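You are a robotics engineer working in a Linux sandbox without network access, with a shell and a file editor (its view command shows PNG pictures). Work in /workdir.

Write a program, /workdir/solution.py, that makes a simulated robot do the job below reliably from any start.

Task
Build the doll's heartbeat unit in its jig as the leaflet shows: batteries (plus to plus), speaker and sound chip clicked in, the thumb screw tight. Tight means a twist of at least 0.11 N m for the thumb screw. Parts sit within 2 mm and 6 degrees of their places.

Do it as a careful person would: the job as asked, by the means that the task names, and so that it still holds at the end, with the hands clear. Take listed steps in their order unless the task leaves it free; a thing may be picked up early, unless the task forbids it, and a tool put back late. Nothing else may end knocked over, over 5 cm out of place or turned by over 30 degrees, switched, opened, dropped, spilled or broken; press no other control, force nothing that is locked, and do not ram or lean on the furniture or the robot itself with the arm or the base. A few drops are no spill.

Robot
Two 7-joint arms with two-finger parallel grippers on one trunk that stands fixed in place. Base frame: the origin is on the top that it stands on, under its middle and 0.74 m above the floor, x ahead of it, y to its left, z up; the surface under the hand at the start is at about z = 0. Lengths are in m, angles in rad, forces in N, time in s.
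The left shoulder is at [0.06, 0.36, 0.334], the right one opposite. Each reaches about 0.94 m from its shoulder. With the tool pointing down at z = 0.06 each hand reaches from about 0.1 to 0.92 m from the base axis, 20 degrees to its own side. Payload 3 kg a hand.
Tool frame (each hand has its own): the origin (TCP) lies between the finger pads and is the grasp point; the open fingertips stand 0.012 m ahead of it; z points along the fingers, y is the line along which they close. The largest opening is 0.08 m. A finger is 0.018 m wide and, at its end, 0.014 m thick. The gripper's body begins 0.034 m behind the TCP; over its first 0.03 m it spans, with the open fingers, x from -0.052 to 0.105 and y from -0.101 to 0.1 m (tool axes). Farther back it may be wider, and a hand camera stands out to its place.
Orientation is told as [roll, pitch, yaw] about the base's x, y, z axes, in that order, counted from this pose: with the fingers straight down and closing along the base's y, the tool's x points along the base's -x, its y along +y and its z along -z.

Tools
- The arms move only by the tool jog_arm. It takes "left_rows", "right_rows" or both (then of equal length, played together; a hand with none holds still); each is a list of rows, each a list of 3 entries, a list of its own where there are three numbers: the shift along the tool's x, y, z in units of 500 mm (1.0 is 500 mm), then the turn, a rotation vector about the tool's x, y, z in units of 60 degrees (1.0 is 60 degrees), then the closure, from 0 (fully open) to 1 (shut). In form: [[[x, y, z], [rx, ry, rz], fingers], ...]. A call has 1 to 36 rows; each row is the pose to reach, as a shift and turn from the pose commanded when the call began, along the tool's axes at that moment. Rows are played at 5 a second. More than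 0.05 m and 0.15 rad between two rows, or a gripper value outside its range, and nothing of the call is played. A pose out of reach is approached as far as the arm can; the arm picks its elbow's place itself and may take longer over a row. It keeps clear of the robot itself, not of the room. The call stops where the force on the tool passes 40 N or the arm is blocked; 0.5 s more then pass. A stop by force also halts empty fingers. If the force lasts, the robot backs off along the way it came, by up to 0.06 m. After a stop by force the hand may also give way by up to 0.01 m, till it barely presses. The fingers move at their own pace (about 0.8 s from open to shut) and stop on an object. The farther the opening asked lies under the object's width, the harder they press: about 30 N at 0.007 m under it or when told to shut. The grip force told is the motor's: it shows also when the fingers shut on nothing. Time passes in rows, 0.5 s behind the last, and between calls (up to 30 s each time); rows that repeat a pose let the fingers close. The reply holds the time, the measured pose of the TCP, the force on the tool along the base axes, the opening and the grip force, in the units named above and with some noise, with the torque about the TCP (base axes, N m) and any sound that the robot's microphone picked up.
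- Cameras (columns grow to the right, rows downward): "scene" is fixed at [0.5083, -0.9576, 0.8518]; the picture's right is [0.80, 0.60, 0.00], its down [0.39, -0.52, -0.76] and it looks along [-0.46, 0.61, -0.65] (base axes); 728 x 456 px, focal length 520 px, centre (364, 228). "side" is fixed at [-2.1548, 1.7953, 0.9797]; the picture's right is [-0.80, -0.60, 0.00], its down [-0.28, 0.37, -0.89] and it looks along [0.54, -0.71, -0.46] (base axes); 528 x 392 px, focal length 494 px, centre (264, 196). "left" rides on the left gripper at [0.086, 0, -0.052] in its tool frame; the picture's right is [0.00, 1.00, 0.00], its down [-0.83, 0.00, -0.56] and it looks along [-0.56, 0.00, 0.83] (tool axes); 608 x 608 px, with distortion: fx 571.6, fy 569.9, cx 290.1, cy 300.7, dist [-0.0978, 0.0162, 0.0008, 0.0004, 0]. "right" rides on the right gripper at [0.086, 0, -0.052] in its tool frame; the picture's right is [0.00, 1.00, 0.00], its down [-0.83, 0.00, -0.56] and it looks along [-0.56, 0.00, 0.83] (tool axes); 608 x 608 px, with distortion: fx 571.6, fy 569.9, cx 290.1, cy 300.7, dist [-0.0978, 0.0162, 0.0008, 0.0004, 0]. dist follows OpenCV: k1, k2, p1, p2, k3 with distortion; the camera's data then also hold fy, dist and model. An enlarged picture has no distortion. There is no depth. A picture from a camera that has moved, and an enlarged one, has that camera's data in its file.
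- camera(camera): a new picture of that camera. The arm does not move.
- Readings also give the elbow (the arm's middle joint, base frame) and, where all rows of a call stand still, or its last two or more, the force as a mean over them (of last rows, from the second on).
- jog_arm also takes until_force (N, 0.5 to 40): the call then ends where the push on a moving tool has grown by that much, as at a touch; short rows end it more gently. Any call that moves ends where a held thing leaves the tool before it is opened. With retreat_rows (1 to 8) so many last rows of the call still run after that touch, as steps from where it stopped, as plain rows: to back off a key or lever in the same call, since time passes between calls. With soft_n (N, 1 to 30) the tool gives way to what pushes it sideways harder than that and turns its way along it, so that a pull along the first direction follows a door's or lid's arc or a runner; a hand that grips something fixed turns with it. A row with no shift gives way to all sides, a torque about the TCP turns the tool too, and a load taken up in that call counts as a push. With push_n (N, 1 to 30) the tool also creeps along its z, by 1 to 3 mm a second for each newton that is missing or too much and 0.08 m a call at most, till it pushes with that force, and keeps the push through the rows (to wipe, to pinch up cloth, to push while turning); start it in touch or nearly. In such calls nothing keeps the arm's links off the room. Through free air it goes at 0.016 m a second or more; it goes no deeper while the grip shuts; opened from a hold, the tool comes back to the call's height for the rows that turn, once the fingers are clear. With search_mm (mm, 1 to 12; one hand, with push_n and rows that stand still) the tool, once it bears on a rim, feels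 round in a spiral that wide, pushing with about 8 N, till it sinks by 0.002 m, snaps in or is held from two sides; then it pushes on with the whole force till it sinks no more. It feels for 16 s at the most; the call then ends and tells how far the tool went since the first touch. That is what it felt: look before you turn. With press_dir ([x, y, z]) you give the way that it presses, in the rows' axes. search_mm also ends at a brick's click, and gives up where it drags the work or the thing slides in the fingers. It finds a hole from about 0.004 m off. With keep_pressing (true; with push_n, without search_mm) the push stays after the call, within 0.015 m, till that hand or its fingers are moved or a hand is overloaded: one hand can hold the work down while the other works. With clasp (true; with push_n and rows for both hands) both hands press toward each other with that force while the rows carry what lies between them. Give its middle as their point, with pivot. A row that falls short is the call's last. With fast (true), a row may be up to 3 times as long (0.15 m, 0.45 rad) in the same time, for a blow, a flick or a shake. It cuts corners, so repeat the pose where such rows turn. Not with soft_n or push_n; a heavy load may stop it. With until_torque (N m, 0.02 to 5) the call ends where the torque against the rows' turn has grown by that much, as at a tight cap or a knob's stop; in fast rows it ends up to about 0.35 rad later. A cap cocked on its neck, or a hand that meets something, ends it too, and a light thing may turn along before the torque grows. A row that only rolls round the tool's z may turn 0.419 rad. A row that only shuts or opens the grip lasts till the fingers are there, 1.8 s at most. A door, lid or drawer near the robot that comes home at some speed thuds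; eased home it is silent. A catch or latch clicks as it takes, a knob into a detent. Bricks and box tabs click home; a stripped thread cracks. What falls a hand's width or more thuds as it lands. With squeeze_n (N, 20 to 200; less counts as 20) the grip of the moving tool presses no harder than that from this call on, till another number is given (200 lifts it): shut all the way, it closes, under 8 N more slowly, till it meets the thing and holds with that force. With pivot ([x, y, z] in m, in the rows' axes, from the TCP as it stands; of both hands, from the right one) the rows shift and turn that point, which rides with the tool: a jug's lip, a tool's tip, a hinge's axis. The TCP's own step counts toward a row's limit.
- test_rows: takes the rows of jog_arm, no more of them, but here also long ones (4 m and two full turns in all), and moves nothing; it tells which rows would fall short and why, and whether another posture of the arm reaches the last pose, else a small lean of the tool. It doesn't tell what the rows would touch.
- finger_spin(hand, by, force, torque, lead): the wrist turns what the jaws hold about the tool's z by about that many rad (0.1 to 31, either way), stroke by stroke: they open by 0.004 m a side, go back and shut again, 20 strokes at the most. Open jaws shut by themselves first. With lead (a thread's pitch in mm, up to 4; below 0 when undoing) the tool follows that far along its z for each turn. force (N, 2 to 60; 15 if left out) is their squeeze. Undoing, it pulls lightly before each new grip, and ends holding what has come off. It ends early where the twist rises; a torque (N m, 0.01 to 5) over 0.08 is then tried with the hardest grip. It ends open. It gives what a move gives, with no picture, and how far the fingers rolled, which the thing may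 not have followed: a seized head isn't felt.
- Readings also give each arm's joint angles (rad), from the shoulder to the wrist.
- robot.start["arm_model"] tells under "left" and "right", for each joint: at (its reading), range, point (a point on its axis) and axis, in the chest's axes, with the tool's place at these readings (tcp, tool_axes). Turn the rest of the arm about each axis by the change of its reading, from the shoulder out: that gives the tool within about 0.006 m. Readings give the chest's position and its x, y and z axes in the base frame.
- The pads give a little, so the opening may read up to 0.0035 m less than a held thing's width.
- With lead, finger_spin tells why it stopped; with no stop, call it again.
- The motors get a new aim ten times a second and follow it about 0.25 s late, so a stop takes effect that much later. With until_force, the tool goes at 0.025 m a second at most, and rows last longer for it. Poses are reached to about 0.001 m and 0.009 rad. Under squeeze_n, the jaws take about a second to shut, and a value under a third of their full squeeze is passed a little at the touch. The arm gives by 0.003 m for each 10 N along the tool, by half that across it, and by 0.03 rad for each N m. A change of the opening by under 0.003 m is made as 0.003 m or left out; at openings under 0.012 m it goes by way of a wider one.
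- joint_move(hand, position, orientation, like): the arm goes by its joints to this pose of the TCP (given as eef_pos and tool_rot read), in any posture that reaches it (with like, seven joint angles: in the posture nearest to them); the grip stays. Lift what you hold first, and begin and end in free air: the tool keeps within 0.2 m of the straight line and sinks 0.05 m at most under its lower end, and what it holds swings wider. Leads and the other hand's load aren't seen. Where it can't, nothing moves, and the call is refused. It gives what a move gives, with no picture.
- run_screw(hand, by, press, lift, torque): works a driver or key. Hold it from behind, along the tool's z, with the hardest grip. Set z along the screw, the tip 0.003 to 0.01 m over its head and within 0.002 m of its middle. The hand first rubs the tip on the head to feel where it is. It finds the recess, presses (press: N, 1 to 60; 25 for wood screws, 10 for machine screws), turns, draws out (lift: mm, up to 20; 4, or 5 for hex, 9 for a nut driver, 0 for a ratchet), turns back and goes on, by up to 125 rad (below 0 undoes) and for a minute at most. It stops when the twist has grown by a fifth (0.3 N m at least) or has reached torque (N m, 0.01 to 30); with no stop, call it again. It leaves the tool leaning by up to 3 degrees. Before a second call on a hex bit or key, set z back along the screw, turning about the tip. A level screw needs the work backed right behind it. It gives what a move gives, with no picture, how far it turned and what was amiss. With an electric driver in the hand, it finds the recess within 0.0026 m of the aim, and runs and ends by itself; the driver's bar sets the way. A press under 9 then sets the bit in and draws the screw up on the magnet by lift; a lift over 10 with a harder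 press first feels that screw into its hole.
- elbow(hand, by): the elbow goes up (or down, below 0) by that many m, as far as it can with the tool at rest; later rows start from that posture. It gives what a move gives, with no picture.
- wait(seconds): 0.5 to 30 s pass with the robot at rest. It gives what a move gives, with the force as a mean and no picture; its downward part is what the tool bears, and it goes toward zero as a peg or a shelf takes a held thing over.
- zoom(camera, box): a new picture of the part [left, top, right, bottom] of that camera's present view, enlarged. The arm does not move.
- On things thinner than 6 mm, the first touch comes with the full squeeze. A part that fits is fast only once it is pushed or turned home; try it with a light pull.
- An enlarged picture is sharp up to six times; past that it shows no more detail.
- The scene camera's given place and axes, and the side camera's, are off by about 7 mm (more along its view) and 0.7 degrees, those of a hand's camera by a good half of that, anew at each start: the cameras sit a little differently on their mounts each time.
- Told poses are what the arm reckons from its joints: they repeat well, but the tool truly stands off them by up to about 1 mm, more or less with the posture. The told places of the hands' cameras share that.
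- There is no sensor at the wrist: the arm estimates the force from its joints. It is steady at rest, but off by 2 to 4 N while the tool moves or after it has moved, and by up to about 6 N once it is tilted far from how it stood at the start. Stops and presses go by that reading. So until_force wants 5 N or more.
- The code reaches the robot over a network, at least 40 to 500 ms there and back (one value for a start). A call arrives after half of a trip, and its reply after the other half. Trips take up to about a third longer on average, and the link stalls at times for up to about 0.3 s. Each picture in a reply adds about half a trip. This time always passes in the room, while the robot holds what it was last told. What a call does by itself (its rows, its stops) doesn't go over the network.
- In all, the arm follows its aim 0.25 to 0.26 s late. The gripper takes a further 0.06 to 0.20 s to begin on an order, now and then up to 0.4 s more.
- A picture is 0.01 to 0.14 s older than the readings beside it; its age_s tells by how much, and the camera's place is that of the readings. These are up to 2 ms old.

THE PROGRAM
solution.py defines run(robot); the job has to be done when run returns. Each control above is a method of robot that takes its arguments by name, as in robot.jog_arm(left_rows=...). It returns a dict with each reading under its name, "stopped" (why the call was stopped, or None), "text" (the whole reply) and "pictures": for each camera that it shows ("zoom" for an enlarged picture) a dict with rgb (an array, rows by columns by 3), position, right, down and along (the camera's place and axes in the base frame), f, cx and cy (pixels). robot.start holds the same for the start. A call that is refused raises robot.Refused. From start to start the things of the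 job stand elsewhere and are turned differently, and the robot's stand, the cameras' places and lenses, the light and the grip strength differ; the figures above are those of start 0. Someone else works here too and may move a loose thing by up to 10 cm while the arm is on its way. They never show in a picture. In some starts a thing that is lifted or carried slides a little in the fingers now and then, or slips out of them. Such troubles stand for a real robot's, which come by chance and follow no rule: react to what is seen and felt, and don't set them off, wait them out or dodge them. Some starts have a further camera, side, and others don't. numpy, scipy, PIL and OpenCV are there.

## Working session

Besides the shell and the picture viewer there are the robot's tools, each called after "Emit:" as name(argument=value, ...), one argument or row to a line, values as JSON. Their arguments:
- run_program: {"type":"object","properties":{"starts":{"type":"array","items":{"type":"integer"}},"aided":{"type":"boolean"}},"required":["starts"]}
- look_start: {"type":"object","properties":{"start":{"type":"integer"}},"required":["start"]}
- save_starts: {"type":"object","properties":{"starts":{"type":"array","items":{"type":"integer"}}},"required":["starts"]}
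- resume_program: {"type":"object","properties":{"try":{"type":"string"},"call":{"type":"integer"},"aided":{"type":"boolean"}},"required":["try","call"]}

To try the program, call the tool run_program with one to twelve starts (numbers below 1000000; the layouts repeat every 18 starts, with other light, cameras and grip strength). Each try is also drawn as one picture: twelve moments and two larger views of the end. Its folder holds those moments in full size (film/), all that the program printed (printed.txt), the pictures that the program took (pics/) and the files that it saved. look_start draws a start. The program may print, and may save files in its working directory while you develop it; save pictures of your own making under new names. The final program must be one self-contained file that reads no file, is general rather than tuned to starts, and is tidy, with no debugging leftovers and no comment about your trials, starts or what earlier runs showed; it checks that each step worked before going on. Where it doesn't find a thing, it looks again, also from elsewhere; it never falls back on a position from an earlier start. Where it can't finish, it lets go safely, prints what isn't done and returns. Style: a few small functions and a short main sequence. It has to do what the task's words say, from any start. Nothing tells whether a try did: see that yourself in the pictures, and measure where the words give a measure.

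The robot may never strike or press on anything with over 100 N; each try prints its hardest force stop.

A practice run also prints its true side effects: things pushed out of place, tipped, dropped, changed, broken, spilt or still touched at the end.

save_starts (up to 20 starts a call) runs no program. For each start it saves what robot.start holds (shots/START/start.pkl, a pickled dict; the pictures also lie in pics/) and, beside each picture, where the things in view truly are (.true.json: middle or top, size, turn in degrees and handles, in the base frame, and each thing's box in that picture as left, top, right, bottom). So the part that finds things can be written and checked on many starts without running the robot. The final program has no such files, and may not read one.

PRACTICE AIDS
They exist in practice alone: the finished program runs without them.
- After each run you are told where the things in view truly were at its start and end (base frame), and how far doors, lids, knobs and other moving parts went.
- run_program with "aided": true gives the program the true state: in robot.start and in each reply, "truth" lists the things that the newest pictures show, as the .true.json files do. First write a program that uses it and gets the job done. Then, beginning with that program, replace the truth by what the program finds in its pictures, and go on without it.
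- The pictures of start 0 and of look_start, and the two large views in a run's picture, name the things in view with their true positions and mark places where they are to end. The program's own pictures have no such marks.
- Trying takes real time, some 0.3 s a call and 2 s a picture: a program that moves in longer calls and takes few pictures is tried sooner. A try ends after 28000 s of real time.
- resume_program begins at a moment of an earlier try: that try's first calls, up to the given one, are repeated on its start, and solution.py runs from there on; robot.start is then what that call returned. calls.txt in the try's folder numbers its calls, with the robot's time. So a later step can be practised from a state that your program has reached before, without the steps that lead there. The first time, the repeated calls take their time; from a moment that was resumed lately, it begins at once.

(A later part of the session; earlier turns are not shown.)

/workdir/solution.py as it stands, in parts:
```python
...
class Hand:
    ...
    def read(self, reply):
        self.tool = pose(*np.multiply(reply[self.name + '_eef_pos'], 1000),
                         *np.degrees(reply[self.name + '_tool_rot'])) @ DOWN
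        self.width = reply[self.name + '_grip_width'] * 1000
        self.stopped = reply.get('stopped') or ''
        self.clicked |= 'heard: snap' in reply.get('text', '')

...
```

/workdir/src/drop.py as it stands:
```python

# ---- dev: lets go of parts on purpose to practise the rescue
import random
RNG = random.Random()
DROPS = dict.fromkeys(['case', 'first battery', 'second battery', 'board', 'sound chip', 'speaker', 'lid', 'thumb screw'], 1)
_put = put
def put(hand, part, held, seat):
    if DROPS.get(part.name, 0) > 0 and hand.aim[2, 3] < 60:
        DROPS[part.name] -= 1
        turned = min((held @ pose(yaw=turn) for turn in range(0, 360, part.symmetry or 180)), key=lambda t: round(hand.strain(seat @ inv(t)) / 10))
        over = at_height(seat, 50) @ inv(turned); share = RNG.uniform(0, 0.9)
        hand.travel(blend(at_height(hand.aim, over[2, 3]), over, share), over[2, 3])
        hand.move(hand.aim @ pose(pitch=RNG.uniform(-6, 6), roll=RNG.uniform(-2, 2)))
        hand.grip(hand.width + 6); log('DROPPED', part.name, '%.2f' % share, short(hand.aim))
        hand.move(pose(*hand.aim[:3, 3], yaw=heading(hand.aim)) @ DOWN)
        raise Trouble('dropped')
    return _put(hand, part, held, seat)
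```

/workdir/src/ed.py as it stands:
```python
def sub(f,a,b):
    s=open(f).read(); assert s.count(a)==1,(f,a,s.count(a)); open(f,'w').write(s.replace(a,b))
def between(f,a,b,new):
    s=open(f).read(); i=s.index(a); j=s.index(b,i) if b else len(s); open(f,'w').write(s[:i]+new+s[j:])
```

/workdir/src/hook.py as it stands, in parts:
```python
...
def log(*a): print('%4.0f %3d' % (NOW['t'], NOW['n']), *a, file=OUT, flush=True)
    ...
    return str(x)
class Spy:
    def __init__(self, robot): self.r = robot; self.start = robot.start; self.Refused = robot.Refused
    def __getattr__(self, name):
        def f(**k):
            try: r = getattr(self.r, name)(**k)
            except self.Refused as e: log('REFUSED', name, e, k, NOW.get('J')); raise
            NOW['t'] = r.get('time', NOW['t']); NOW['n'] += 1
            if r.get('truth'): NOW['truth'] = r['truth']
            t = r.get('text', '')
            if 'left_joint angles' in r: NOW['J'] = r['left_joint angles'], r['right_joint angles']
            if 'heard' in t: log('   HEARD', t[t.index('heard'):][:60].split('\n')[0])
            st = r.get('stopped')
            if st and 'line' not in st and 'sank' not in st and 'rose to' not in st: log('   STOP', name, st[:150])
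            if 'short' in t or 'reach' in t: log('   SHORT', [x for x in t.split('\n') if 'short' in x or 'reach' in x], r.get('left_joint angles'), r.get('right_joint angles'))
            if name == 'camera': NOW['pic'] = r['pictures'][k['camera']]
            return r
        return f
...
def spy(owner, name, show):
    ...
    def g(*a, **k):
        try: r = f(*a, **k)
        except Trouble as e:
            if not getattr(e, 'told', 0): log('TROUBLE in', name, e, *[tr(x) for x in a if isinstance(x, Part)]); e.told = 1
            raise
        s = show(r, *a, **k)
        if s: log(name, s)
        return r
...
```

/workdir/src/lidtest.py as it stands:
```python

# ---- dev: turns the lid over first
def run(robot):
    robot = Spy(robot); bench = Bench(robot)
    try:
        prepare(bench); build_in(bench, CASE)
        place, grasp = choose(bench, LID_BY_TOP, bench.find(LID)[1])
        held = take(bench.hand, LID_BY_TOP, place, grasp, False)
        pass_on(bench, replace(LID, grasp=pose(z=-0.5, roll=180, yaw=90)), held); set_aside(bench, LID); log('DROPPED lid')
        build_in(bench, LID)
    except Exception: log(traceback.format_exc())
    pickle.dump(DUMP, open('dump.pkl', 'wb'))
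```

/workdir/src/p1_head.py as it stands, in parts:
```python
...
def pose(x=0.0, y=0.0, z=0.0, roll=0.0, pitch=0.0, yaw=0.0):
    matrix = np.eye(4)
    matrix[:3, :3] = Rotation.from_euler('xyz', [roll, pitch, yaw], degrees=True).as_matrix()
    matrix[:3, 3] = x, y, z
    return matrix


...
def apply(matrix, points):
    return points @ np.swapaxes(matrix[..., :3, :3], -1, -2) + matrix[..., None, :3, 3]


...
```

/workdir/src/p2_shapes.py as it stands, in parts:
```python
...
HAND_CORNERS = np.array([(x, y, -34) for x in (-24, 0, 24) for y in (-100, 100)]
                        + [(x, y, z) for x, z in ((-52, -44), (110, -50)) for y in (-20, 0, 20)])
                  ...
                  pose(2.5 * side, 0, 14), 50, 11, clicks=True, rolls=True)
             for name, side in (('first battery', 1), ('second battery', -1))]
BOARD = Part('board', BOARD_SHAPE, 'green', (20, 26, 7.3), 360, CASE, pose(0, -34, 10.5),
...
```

```bash
cd /workdir/src; python - <<'E'
from ed import *
sub('hook.py',"""            if 'left_joint angles' in r: NOW['J'] =""","""            if name == 'joint_move' and 'J' in NOW: bulge(self.start, k['hand'], NOW['J'][k['hand'] == 'right'], r[k['hand'] + '_joint angles'])
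            if name == 'elbow': log('   ELBOW', k['hand'], np.array(NOW['J'][k['hand'] == 'right']), np.array(r[k['hand'] + '_joint angles']), r[k['hand'] + '_elbow'])
            if 'left_joint angles' in r: NOW['J'] =""")
sub('hook.py',"class Spy:","""def fk(m, q):
    T = np.eye(4); T[2, 3] = 334
    for a, b, p, ax in zip(q, m['at'], m['point'], m['axis']):
        R = np.eye(4); R[:3, :3] = Rotation.from_rotvec(np.array(ax) * (a - b)).as_matrix(); p = np.array(p) * 1e3
        T = T @ pose(*p) @ R @ pose(*-p)
    E = pose(*np.array(m['tcp']) * 1e3); E[:3, :3] = np.array(m['tool_axes']).T
    return T @ E
def bulge(start, hand, a, b):
    P = np.concatenate([apply(fk(start['arm_model'][hand], np.array(a) * (1 - s) + np.array(b) * s), np.r_[HAND_CORNERS, [[0, 0, 12], [0, 0, -200]]]) for s in np.linspace(0, 1, 21)])
    log('   SWING', hand, 'maxx %.0f minz %.0f leaf %.0f' % (P[:, 0].max(), P[:, 2].min(), (np.minimum(P[:, 0] - .51 * P[:, 2] - 450, 270 - P[:, 2])).max()), np.array(a), np.array(b))
class Spy:""")
E
./build hook.py lidtest.py
```

```text
1205 ../solution.py
```

Emit:
run_program(
  starts=[120,116],
  aided=true,
)

```text
start 120: the program ran to its end; ended at 602 s after 281 calls; force stops 0; side effects: none; picture: runs/039_start120/film.png
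truly, at the start (base frame, m): heartbeat case middle [0.371, 0.123, 0.014], turned -100.0 degrees; circuit board middle [0.34, -0.22, 0.018], turned -90.0 degrees; heartbeat lid middle [0.263, 0.176, 0.014], turned -94.0 degrees; battery middle [0.318, -0.305, 0.013], turned -90.0 degrees; battery middle [0.362, -0.305, 0.013], turned -90.0 degrees; speaker middle [0.133, -0.064, 0.007], turned -57.0 degrees; leaflet middle [0.546, -0.049, 0.133], turned -92.0 degrees; hollow doll leg middle [0.309, 0.312, 0.016], turned -90.0 degrees; hollow doll head middle [0.31, 0.395, 0.031], turned -90.0 degrees
truly, at the end (base frame, m): heartbeat case middle [0.29, -0.06, 0.022], turned -90.0 degrees; circuit board middle [0.34, -0.22, 0.018], turned -90.0 degrees; heartbeat lid middle [0.29, -0.06, 0.026], turned -90.0 degrees; battery middle [0.318, -0.305, 0.013], turned -90.0 degrees; battery middle [0.362, -0.305, 0.013], turned -90.0 degrees; speaker middle [0.133, -0.064, 0.007], turned -57.0 degrees; sound chip middle [0.2, -0.004, 0.019], turned -90.0 degrees; thumb screw middle [0.2, -0.037, 0.015], turned -90.0 degrees; leaflet middle [0.546, -0.049, 0.133], turned -92.0 degrees; hollow doll leg middle [0.309, 0.312, 0.016], turned -90.0 degrees; hollow doll leg middle [0.309, 0.983, 0.016], turned -90.0 degrees

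start 116: the program ran to its end; ended at 573 s after 285 calls; force stops 0; side effects: none; picture: runs/039_start116/film.png
truly, at the start (base frame, m): heartbeat case middle [0.356, 0.148, 0.014], turned -84.0 degrees; circuit board middle [0.334, -0.225, 0.018], turned -86.0 degrees; heartbeat lid middle [0.244, 0.16, 0.014], turned -75.0 degrees; battery middle [0.318, -0.305, 0.013], turned -90.0 degrees; battery middle [0.362, -0.305, 0.013], turned -90.0 degrees; speaker middle [0.143, -0.087, 0.007], turned -120.0 degrees; leaflet middle [0.559, -0.148, 0.133], turned -95.0 degrees; hollow doll leg middle [0.309, 0.312, 0.016], turned -90.0 degrees; hollow doll head middle [0.31, 0.395, 0.031], turned -90.0 degrees
truly, at the end (base frame, m): heartbeat case middle [0.29, -0.06, 0.022], turned -90.0 degrees; circuit board middle [0.334, -0.225, 0.018], turned -86.0 degrees; heartbeat lid middle [0.291, -0.06, 0.026], turned -90.0 degrees; battery middle [0.318, -0.305, 0.013], turned -90.0 degrees; battery middle [0.362, -0.305, 0.013], turned -90.0 degrees; speaker middle [0.143, -0.087, 0.007], turned -120.0 degrees; sound chip middle [0.2, -0.004, 0.019], turned -90.0 degrees; thumb screw middle [0.2, -0.037, 0.015], turned -90.0 degrees; leaflet middle [0.559, -0.148, 0.133], turned -95.0 degrees; hollow doll leg middle [0.309, 0.312, 0.016], turned -90.0 degrees; hollow doll leg middle [0.31, 0.983, 0.016], turned -90.0 degrees
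```

```bash
cd /workdir/runs; grep -h SWING 039_*/out.txt | awk '{print $4,int($6/20)*20,int($8/20)*20,int($10/20)*20}' | sort | uniq -c | sort -k3 -n | tail -22 | awk '{printf "%sx %s maxx%s minz%s leaf%s | ",$1,$2,$3,$4,$5} END{print ""}'; grep -h SWING 039_*/out.txt | sort -k10 -n | tail -5 | sed 's/  */ /g' | cut -c1-150; grep -h SWING 039_*/out.txt | sort -k6 -n | tail -3 | sed 's/  */ /g' | cut -c1-150; grep -h ELBOW 039_start120/out.txt | sed 's/  */ /g' | cut -c1-150 | head -12
```

```text
5x right maxx380 minz360 leaf-240 | 9x right maxx380 minz340 leaf-240 | 2x right maxx400 minz280 leaf-180 | 4x right maxx400 minz360 leaf-240 | 9x right maxx400 minz340 leaf-220 | 1x right maxx420 minz280 leaf-180 | 1x right maxx420 minz280 leaf-200 | 23x right maxx420 minz340 leaf-220 | 1x right maxx460 minz280 leaf-140 | 4x right maxx460 minz360 leaf-180 | 5x right maxx460 minz340 leaf-200 | 1x left maxx560 minz340 leaf-100 | 4x left maxx560 minz100 leaf-40 | 4x right maxx560 minz120 leaf-40 | 14x left maxx560 minz340 leaf-120 | 20x right maxx560 minz340 leaf-120 | 8x left maxx580 minz340 leaf-120 | 1x left maxx680 minz340 leaf-80 | 
 472 220 SWING left maxx 562 minz 112 leaf -54 [-0.1 -0.4 -0. 2.4 -0. 1.2 -0.8] [-0.1 0.1 -0. 2.7 1.5 1.6 -2.8]
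 241 105 SWING right maxx 562 minz 125 leaf -53 [ 0.2 0. -0. 2.8 1.7 1.5 -2.8] [-0.1 -0.4 0. 2.4 0. 1.2 -0.8]
 488 230 SWING right maxx 563 minz 125 leaf -53 [ 0.2 0. -0. 2.8 1.7 1.5 -2.8] [-0.1 -0.4 -0. 2.4 0. 1.1 -0.8]
 461 233 SWING right maxx 564 minz 125 leaf -52 [ 0.1 0. 0.1 2.8 1.7 1.5 -2.8] [-0.1 -0.4 -0. 2.4 0. 1.2 -0.8]
 251 123 SWING right maxx 564 minz 125 leaf -48 [-0.5 0. 0.7 2.8 1.7 1.5 -2.8] [-0.1 -0.4 -0. 2.4 -0. 1.2 -0.8]
 186 81 SWING left maxx 593 minz 358 leaf -133 [ 0.7 -0.1 0.3 2.1 0. 1.2 -0.6] [-0.1 -0.4 -0. 2.4 -0. 1.2 -0.8]
 279 134 SWING left maxx 593 minz 357 leaf -133 [ 0.6 -0.1 0.4 2.1 0.1 1.2 -0.6] [-0.1 -0.4 -0. 2.4 -0. 1.2 -0.8]
 5 3 SWING left maxx 697 minz 358 leaf -88 [ 0.1 0.1 0.1 1.8 -0. 1.2 0.2] [-0.1 -0.4 -0. 2.4 -0. 1.2 -0.8]
 18 10 ELBOW right [ 0.3 -0.3 0.7 2.2 -0.1 1.6 -0.6] [ 0.6 -0.3 0.4 2.2 -0.2 1.7 -0.6] [0.0282, -0.3439, 0.659]
 22 13 ELBOW right [ 1.8 0.2 -0.7 1.7 -0.1 1.8 -0.5] [ 1.8 0.2 -0.7 1.7 -0.1 1.8 -0.5] [0.0801, -0.2179, 0.6271]
 270 116 ELBOW left [-0.6 -1. 1.2 2. 0.9 1.5 -1.2] [ 0.1 -0.2 0.9 2.1 0.2 1.2 -0.7] [0.0401, 0.2959, 0.6541]
 286 124 ELBOW right [ 0.3 -0.3 0.7 2.3 -0.2 1.6 -0.6] [ 0.6 -0.3 0.4 2.3 -0.2 1.7 -0.6] [0.0291, -0.346, 0.6591]
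 290 127 ELBOW right [ 1.8 0.2 -0.7 1.7 -0.1 1.8 -0.5] [ 1.8 0.2 -0.7 1.7 -0.1 1.8 -0.5] [0.0801, -0.219, 0.6281]
 294 130 ELBOW right [ 1.5 0.6 -0.4 1.1 -0. 2. -0.5] [ 1.5 0.6 -0.4 1.1 -0. 2. -0.5] [0.108, -0.113, 0.5419]
 312 140 ELBOW right [ 0.4 -0.2 0.6 2.3 -0.2 1.5 -0.5] [ 0.4 -0.2 0.6 2.3 -0.2 1.5 -0.5] [0.0449, -0.3181, 0.6581]
 420 198 ELBOW right [ 0.3 -0.3 0.7 2.3 -0.2 1.6 -0.6] [ 0.6 -0.3 0.4 2.3 -0.2 1.7 -0.6] [0.029, -0.3462, 0.6591]
 425 201 ELBOW right [ 1.8 0.2 -0.7 1.7 -0.1 1.8 -0.5] [ 1.8 0.2 -0.7 1.7 -0.1 1.8 -0.5] [0.08, -0.2201, 0.629]
 515 240 ELBOW left [-0.4 -0.5 1.3 2.1 0.5 1.3 -0.9] [ 0.1 -0.2 0.8 2.1 0.1 1.2 -0.7] [0.049, 0.2991, 0.6549]
 531 248 ELBOW right [ 0.3 -0.3 0.7 2.3 -0.2 1.6 -0.6] [ 0.6 -0.3 0.4 2.2 -0.2 1.7 -0.6] [0.026, -0.3439, 0.6581]
 535 251 ELBOW right [ 1.8 0.2 -0.7 1.7 -0.1 1.8 -0.5] [ 1.8 0.2 -0.7 1.7 -0.1 1.8 -0.5] [0.08, -0.219, 0.6279]
```

```bash
cd /workdir/src; ./build hook.py drop.py
```

```text
1210 ../solution.py
```

Emit:
run_program(
  starts=[131,136,134,140,141,128],
  aided=true,
)

```text
start 131: the program ran to its end; ended at 1936 s after 789 calls; force stops 1, the hardest at 47 N; side effects: none; picture: runs/040_start131/film.png
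truly, at the start (base frame, m): heartbeat case middle [0.368, 0.128, 0.014], turned -96.0 degrees; circuit board middle [0.34, -0.22, 0.018], turned -90.0 degrees; heartbeat lid middle [0.217, 0.145, 0.014], turned -92.0 degrees; battery middle [0.318, -0.305, 0.013], turned -90.0 degrees; battery middle [0.362, -0.305, 0.013], turned -90.0 degrees; speaker middle [0.178, -0.097, 0.007], turned -99.0 degrees; sound chip middle [0.2, -0.004, 0.019], turned -90.0 degrees; thumb screw middle [0.2, -0.037, 0.015], turned -90.0 degrees; leaflet middle [0.554, -0.021, 0.133], turned -85.0 degrees; hollow doll leg middle [0.309, 0.312, 0.016], turned -90.0 degrees; hollow doll head middle [0.31, 0.395, 0.031], turned -90.0 degrees
truly, at the end (base frame, m): heartbeat case middle [0.29, -0.06, 0.022], turned -90.0 degrees; circuit board middle [0.29, -0.094, 0.022], turned -91.0 degrees; heartbeat lid middle [0.291, -0.06, 0.026], turned -90.0 degrees; battery middle [0.278, -0.027, 0.019], turned -91.0 degrees; battery middle [0.303, -0.027, 0.019], turned -90.0 degrees; speaker middle [0.292, -0.085, 0.028], turned 87.0 degrees; thumb screw middle [0.29, -0.06, 0.042], turned 114.0 degrees; leaflet middle [0.554, -0.021, 0.133], turned -85.0 degrees

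start 136: the program ran to its end; ended at 2683 s after 1047 calls; force stops 1, the hardest at 40 N; side effects: none; picture: runs/040_start136/film.png
truly, at the start (base frame, m): heartbeat case middle [0.343, 0.144, 0.014], turned -116.0 degrees; circuit board middle [0.34, -0.22, 0.018], turned -90.0 degrees; heartbeat lid middle [0.159, 0.133, 0.014], turned -95.0 degrees; battery middle [0.318, -0.305, 0.013], turned -90.0 degrees; battery middle [0.362, -0.305, 0.013], turned -90.0 degrees; speaker middle [0.189, -0.144, 0.007], turned -63.0 degrees; leaflet middle [0.554, 0.079, 0.133], turned -92.0 degrees; hollow doll leg middle [0.309, 0.312, 0.016], turned -90.0 degrees; hollow doll head middle [0.31, 0.395, 0.031], turned -90.0 degrees
truly, at the end (base frame, m): heartbeat case middle [0.29, -0.06, 0.022], turned -90.0 degrees; heartbeat lid middle [0.29, -0.06, 0.026], turned -89.0 degrees; thumb screw middle [0.29, -0.06, 0.042], turned -92.0 degrees; leaflet middle [0.554, 0.079, 0.133], turned -92.0 degrees

start 134: the program ran to its end; ended at 1522 s after 721 calls; force stops 0; side effects: none; picture: runs/040_start134/film.png
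truly, at the start (base frame, m): heartbeat case middle [0.356, 0.148, 0.014], turned -84.0 degrees; circuit board middle [0.334, -0.225, 0.018], turned -86.0 degrees; heartbeat lid middle [0.244, 0.16, 0.014], turned -75.0 degrees; battery middle [0.318, -0.305, 0.013], turned -90.0 degrees; battery middle [0.362, -0.305, 0.013], turned -90.0 degrees; speaker middle [0.143, -0.087, 0.007], turned -120.0 degrees; sound chip middle [0.2, -0.004, 0.019], turned -90.0 degrees; thumb screw middle [0.2, -0.037, 0.015], turned -90.0 degrees; leaflet middle [0.559, -0.148, 0.133], turned -95.0 degrees; hollow doll leg middle [0.309, 0.312, 0.016], turned -90.0 degrees; hollow doll head middle [0.31, 0.395, 0.031], turned -90.0 degrees
truly, at the end (base frame, m): heartbeat case middle [0.29, -0.06, 0.022], turned -90.0 degrees; circuit board middle [0.334, -0.225, 0.018], turned -86.0 degrees; heartbeat lid middle [0.244, 0.16, 0.014], turned -75.0 degrees; battery middle [0.302, -0.026, 0.019], turned -90.0 degrees; speaker middle [0.143, -0.087, 0.007], turned -120.0 degrees; sound chip middle [0.2, -0.004, 0.019], turned -90.0 degrees; thumb screw middle [0.2, -0.037, 0.015], turned -90.0 degrees; leaflet middle [0.559, -0.148, 0.133], turned -95.0 degrees
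Stopped, as the second battery would not go in. Not built in: second battery, board, sound chip, speaker, lid, thumb screw

start 140: the program ran to its end; ended at 2834 s after 1106 calls; force stops 0; side effects: none; picture: runs/040_start140/film.png
truly, at the start (base frame, m): heartbeat case middle [0.338, 0.171, 0.014], turned -84.0 degrees; circuit board middle [0.34, -0.22, 0.018], turned -90.0 degrees; heartbeat lid middle [0.146, 0.136, 0.014], turned -109.0 degrees; battery middle [0.318, -0.305, 0.013], turned -90.0 degrees; battery middle [0.362, -0.305, 0.013], turned -90.0 degrees; speaker middle [0.19, -0.145, 0.007], turned -52.0 degrees; sound chip middle [0.2, -0.004, 0.019], turned -90.0 degrees; thumb screw middle [0.2, -0.037, 0.015], turned -90.0 degrees; leaflet middle [0.546, 0.04, 0.133], turned -81.0 degrees; hollow doll leg middle [0.309, 0.312, 0.016], turned -90.0 degrees; hollow doll head middle [0.31, 0.395, 0.031], turned -90.0 degrees
truly, at the end (base frame, m): heartbeat case middle [0.29, -0.06, 0.022], turned -90.0 degrees; heartbeat lid middle [0.289, -0.06, 0.026], turned -90.0 degrees; thumb screw middle [0.29, -0.06, 0.042], turned 177.0 degrees; leaflet middle [0.546, 0.04, 0.133], turned -81.0 degrees; hollow doll arm middle [0.31, 0.915, 0.016], turned -90.0 degrees; hollow doll leg middle [0.309, 0.983, 0.016], turned -90.0 degrees

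start 141: the program ran to its end; ended at 1988 s after 783 calls; force stops 0; side effects: none; picture: runs/040_start141/film.png
truly, at the start (base frame, m): heartbeat case middle [0.409, 0.127, 0.014], turned -112.0 degrees; circuit board middle [0.34, -0.22, 0.018], turned -90.0 degrees; heartbeat lid middle [0.241, 0.164, 0.014], turned -103.0 degrees; battery middle [0.318, -0.305, 0.013], turned -90.0 degrees; battery middle [0.362, -0.305, 0.013], turned -90.0 degrees; speaker middle [0.207, -0.113, 0.007], turned -60.0 degrees; sound chip middle [0.2, -0.004, 0.019], turned -90.0 degrees; thumb screw middle [0.2, -0.037, 0.015], turned -90.0 degrees; leaflet middle [0.582, -0.102, 0.133], turned -89.0 degrees; hollow doll leg middle [0.309, 0.312, 0.016], turned -90.0 degrees; hollow doll head middle [0.31, 0.395, 0.031], turned -90.0 degrees; leaflet middle [0.569, 0.66, 0.133], turned -90.0 degrees
truly, at the end (base frame, m): heartbeat lid middle [0.291, -0.061, 0.026], turned -90.0 degrees; thumb screw middle [0.29, -0.06, 0.042], turned -90.0 degrees; leaflet middle [0.582, -0.102, 0.133], turned -89.0 degrees

start 128: the program ran to its end; ended at 1157 s after 569 calls; force stops 1, the hardest at 40 N; side effects: none; picture: runs/040_start128/film.png
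truly, at the start (base frame, m): heartbeat case middle [0.331, 0.182, 0.014], turned -68.0 degrees; circuit board middle [0.34, -0.22, 0.018], turned -90.0 degrees; heartbeat lid middle [0.108, 0.061, 0.014], turned -97.0 degrees; battery middle [0.318, -0.305, 0.013], turned -90.0 degrees; battery middle [0.362, -0.305, 0.013], turned -90.0 degrees; speaker middle [0.148, -0.112, 0.007], turned -87.0 degrees; sound chip middle [0.2, -0.004, 0.019], turned -90.0 degrees; thumb screw middle [0.2, -0.037, 0.015], turned -90.0 degrees; leaflet middle [0.559, -0.009, 0.133], turned -87.0 degrees; hollow doll leg middle [0.309, 0.312, 0.016], turned -90.0 degrees; hollow doll head middle [0.31, 0.395, 0.031], turned -90.0 degrees
truly, at the end (base frame, m): heartbeat case middle [0.29, -0.061, 0.022], turned -90.0 degrees; circuit board middle [0.34, -0.221, 0.018], turned -89.0 degrees; heartbeat lid middle [0.108, 0.061, 0.014], turned -97.0 degrees; battery middle [0.303, -0.027, 0.019], turned -90.0 degrees; battery middle [0.07, -0.23, 0.007], turned -87.0 degrees; speaker middle [0.148, -0.112, 0.007], turned -87.0 degrees; sound chip middle [0.2, -0.004, 0.019], turned -90.0 degrees; thumb screw middle [0.2, -0.037, 0.015], turned -90.0 degrees; leaflet middle [0.559, -0.009, 0.133], turned -87.0 degrees
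Stopped, as the second battery would not go in. Not built in: second battery, board, sound chip, speaker, lid, thumb screw
```

```bash
cd /workdir/runs; f() { grep -v 'spot \|find_leaflet\|move off\|choose\|measure case\|check_hold\|SWING\|ELBOW' | sed 's/; the commanded.*//; s/TROUBLE in //; s/  */ /g; s/second battery/bat2/g; s/first battery/bat1/g; s/out of reach, approached as far as the arm can//' | cut -c1-${1:-150}; }; for s in 134 128; do echo == $s; egrep 'DROPPED .*battery|find .*battery|DONE .*batt|snatch|TROUBLE' 040_start$s/out.txt | f 140 | sed -n '/DROPPED bat/,$p' | head -14; done; grep -h -A1 'force on the tool' 040_*/out.txt | f 120
```

```text
== 134
 431 206 DROPPED bat1 0.32 [ 315.6 -216.1 64.2 -1.7 -3.5 -179.6]
 468 229 find bat1 [ 78.3 -256.1 1.1 0. 0. 24.4] (77 -256 -2-16 y24 t120) (362 -305 6-20 y0 t0)
 500 240 move the left arm did not get through
 535 261 find bat1 [ 77.6 -256. -0.9 0. 0. 26.8] (77 -256 -2-16 y24 t120) (362 -305 6-20 y0 t0)
 568 272 move the left arm did not get through
 604 294 find bat1 [ 78.8 -256.5 1.4 0. 0. 23.1] (77 -256 -2-16 y24 t120) (362 -305 6-20 y0 t0)
 636 305 move the left arm did not get through
 671 326 find bat1 [ 361.6 -305.5 5.4 0. 0. 0. ] (77 -256 -2-16 y24 t120) (362 -305 6-20 y0 t0)
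 728 350 build_in DONE bat1
 728 350 find bat2 [ 77.4 -255.7 -1. 0. 0. 24.6] (77 -256 -2-16 y24 t120) (302 -26 12-26 y0 t0)
 760 361 move the left arm did not get through
 796 383 find bat2 [ 77.4 -256.2 -1.1 0. 0. 25.4] (77 -256 -2-16 y24 t120) (302 -26 12-26 y0 t0)
 829 394 move the left arm did not get through
 864 415 find bat2 [ 78.7 -256.1 2.8 0. 0. 25.2] (77 -256 -2-16 y24 t120) (302 -26 12-26 y0 t0)
== 128
 348 166 DROPPED bat1 0.34 [ 344.8 -210.3 63.6 1. -5.2 -179.8]
 384 188 find bat1 [ 317.4 -304.1 7.4 0. 0. 0.9] (318 -305 6-20 y0 t0) (70 -230 -2-17 y3 t27)
 452 215 build_in DONE bat1
 452 215 find bat2 [ 70. -229. 0.9 0. 0. 3.3] (303 -27 12-26 y0 t0) (70 -230 -2-17 y3 t27)
 466 221 move the left arm did not get through
 500 242 find bat2 [ 69.1 -229.3 -0.4 0. 0. 2. ] (303 -27 12-26 y0 t0) (70 -230 -2-17 y3 t27)
 538 255 move the left arm did not get through
 573 276 find bat2 [ 69.7 -229.4 0. 0. 0. 0.9] (303 -27 12-26 y0 t0) (70 -230 -2-17 y3 t27)
 610 289 move the left arm did not get through
 646 310 find bat2 [ 69.4 -229.4 -1. 0. 0. 1.5] (303 -27 12-26 y0 t0) (70 -230 -2-17 y3 t27)
 684 323 move the left arm did not get through
 719 344 find bat2 [ 70.7 -229.1 2.5 0. 0. 2. ] (303 -27 12-26 y0 t0) (70 -230 -2-17 y3 t27)
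 741 352 move the right arm did not get through
 769 372 find bat2 [ 69.8 -229.7 -1. 0. 0. 1.4] (303 -27 12-26 y0 t0) (70 -230 -2-17 y3 t27)
 266 128 STOP jog_arm stopped in row 1 (right hand): the force on the tool passed its limit at 40 N (the readings are fr
 269 130 probe 0.4 () at [ 289.9 -64.2 42.4 -0.2 -0. -179.9] touch e[-0.1 0. ]
--
 583 262 STOP jog_arm stopped in row 2 (right hand): the force on the tool passed its limit at 47 N (the readings are fr
 583 262 probe -8.5 () at [ 288.6 -102.6 42.3 -0.3 -0. 105.6] touch e[0. 0.]
--
1451 610 STOP jog_arm stopped in row 18 (right hand): the force on the tool passed its limit at 40 N (the readings are f
1451 610 probe 15.3 (6, 3) at [199.4 -16.5 28.7 -0.1 0.3 60.9] touch e[0. 0.]
```

```bash
cd /workdir/src; ./build; cp ../solution.py ../dev/final_v1.py; grep -n -i 'truth\|open(\|pickle\|debug\|trial\|start [0-9]\|print(' ../solution.py; awk 'length>120' ../solution.py | wc -l; sed -n '/^def locate/,/^def pass_on/p;/^def nudge_in/,/^def press/p;/^def fetch/,/^def fasten/p' ../solution.py
```

```text
1101 ../solution.py
463:        def misses(trial):
464:            return np.concatenate([(view.pixels(apply(place(trial), points)) * across).sum(1) - target
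1097:        print(f'Stopped, as {trouble}. Not built in:', ', '.join(part.name for part in remaining))
0
def locate(bench, part, disturbed):
    """Where a part is and, if it may have fallen, in which way it lies."""
    if not (disturbed and part in LIES):
        return bench.find(part)
    way, place = bench.find(*LIES[part])
    if part is LID:         # large enough to tell from afar
        return way, at_height(place, 0) if way.passes else place
    place, grasp = choose(bench, part, place)
    way, place, likeness = tell_lie(bench.hand.look_all_round(place @ grasp), LIES[part], place)
    if likeness < 0.62:
        bench.doubts.append(part.corners(place @ np.diag([2, 2, 1, 1])))
    if likeness < 0.5:
        raise Trouble(f'this is not the {part.name}')
    return way if way.passes else part, place


def close_on(hand, part, place, grasp):
    """Goes the last of the way to a part, grips it and gives its pose in the hand."""
    hand.move(place @ grasp @ pose(z=-20))
    hand.probe(hand.aim @ pose(z=(inv(hand.aim) @ place @ grasp)[2, 3]), step=3)
    if (inv(hand.tool) @ place @ grasp)[2, 3] > 6:
        raise Trouble(f'the fingers do not get round the {part.name}')
    hand.grip(0)
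    if abs(hand.width + 1.3 - part.width) > 2:
        hand.grip(part.width + 12)
        raise Trouble(f'the fingers missed the {part.name}')
    shift = numbers(inv(hand.tool) @ place @ grasp)
    hand.clicked = False
    return pose(shift[0], 0, shift[2]) @ inv(grasp)


def take(hand, part, place, grasp, disturbed):
    """Measures a part from two sides while closing in on it from above, and grips it."""
    hand.opening, place = part.width + 12, level(place)
    depth, tilt = (0.5, 0.3) if part.passes else (5, 3 if disturbed else 0.3)
    views = [hand.look_across(place @ grasp, (place @ grasp)[2, 3] + 85)]
    place = measure(views, part, place, [5, 5, depth, 0.3, 0.3, 5], 0.4)
    hand.travel(pose(z=70) @ place @ grasp)
    if not hand.probe(pose(z=24) @ place @ grasp, force=15, step=4):
        raise Trouble(f'something is in the way to the {part.name}')
    place = level(measure(views + [hand.look()], part, place, [1.5, 1.5, 1.5, tilt, tilt, 1.5]))
    return close_on(hand, part, place, grasp)


def pass_on(bench, part, held):
def nudge_in(hand, seat):
    """Sets the case free and nudges it by its post to all sides, so that it drops off the rim into its pocket."""
    hand.grip(CASE.width + 6)
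    for yaw in heading(hand.aim), 90 * hand.side, heading(hand.aim):
        middle = pose(*seat[:2, 3], seat[2, 3] + CASE.size[2] + 6, yaw=yaw) @ DOWN
        hand.travel(middle)
        for y in 7, -7:
            hand.probe(middle @ pose(y=y), step=1.5)
        hand.move(middle)


def put(hand, part, held, seat):
    """Carries a part over and lowers it into its seat, feeling for the way in if it stays on the rim."""
    held = min((held @ pose(yaw=turn) for turn in range(0, 360, part.symmetry or 180)),
               key=lambda turned: round(hand.strain(seat @ inv(turned)) / 10))
    for dx, dy in (0, 0), (0, 0), (0.7, 0), (-0.7, 0), (0, 0.7), (0, -0.7):
        over = at_height(pose(dx, dy) @ seat, 50) @ inv(held)
        hand.travel(over, over[2, 3])
        held = check_hold(hand, part, held)
        hand.move(pose(z=-4) @ over)
        home = (seat @ inv(held))[2, 3]
        hand.lower(home - 1.5, step=1.5)
        if not hand.holding:
            raise Trouble(f'the {part.name} slipped out')
        if part.entered < hand.tool[2, 3] - home < 8:
            if part is CASE:        # its post gives too little hold to feel with
                return nudge_in(hand, seat)
            hand.feel()
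        if hand.tool[2, 3] - home < part.entered:
            return
    raise Trouble(f'the {part.name} does not go into its seat')


def press(hand, part, seat):
def fetch(bench, part, place, grasp, disturbed):
    """Gets a part upright into a hand and gives its pose there; one that is hemmed in is first moved clear."""
    tool = place @ grasp
    seated = not part.passes and norm((place - bench.jig @ part.in_jig())[:2, 3]) < max(part.size[1] - 15, 3)
    crowded = bench.hand.intrusion(tool) > 0 or part.passes and bench.crowding(tool, part.width + 12) > 0.05
    if crowded or bench.times_tried(tool) and not seated:
        snatch(bench, part, place)
        raise Trouble(f'the {part.name} needs more room')
    bench.tried.append(tool)
    held = take(bench.hand, part, place, grasp, disturbed)
    bench.tried = []
    if part.passes:
        held = held @ part.lie
        for way in part.passes:
            held = pass_on(bench, way, held)
        if part.name == LID.name:
            raise Trouble('the lid needs a new look, to tell its ends apart')
    return held


def fasten(hand, part, seat):
```

```bash
cd /workdir && cmp solution.py dev/final_v1.py && wc -l solution.py && python -c "import ast;ast.parse(open('solution.py').read())" && grep -n -i "truth\|open(" solution.py | head; ls
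```

```text
1101 solution.py
__pycache__
dev
pics
runs
shots
solution.py
src
start0
```

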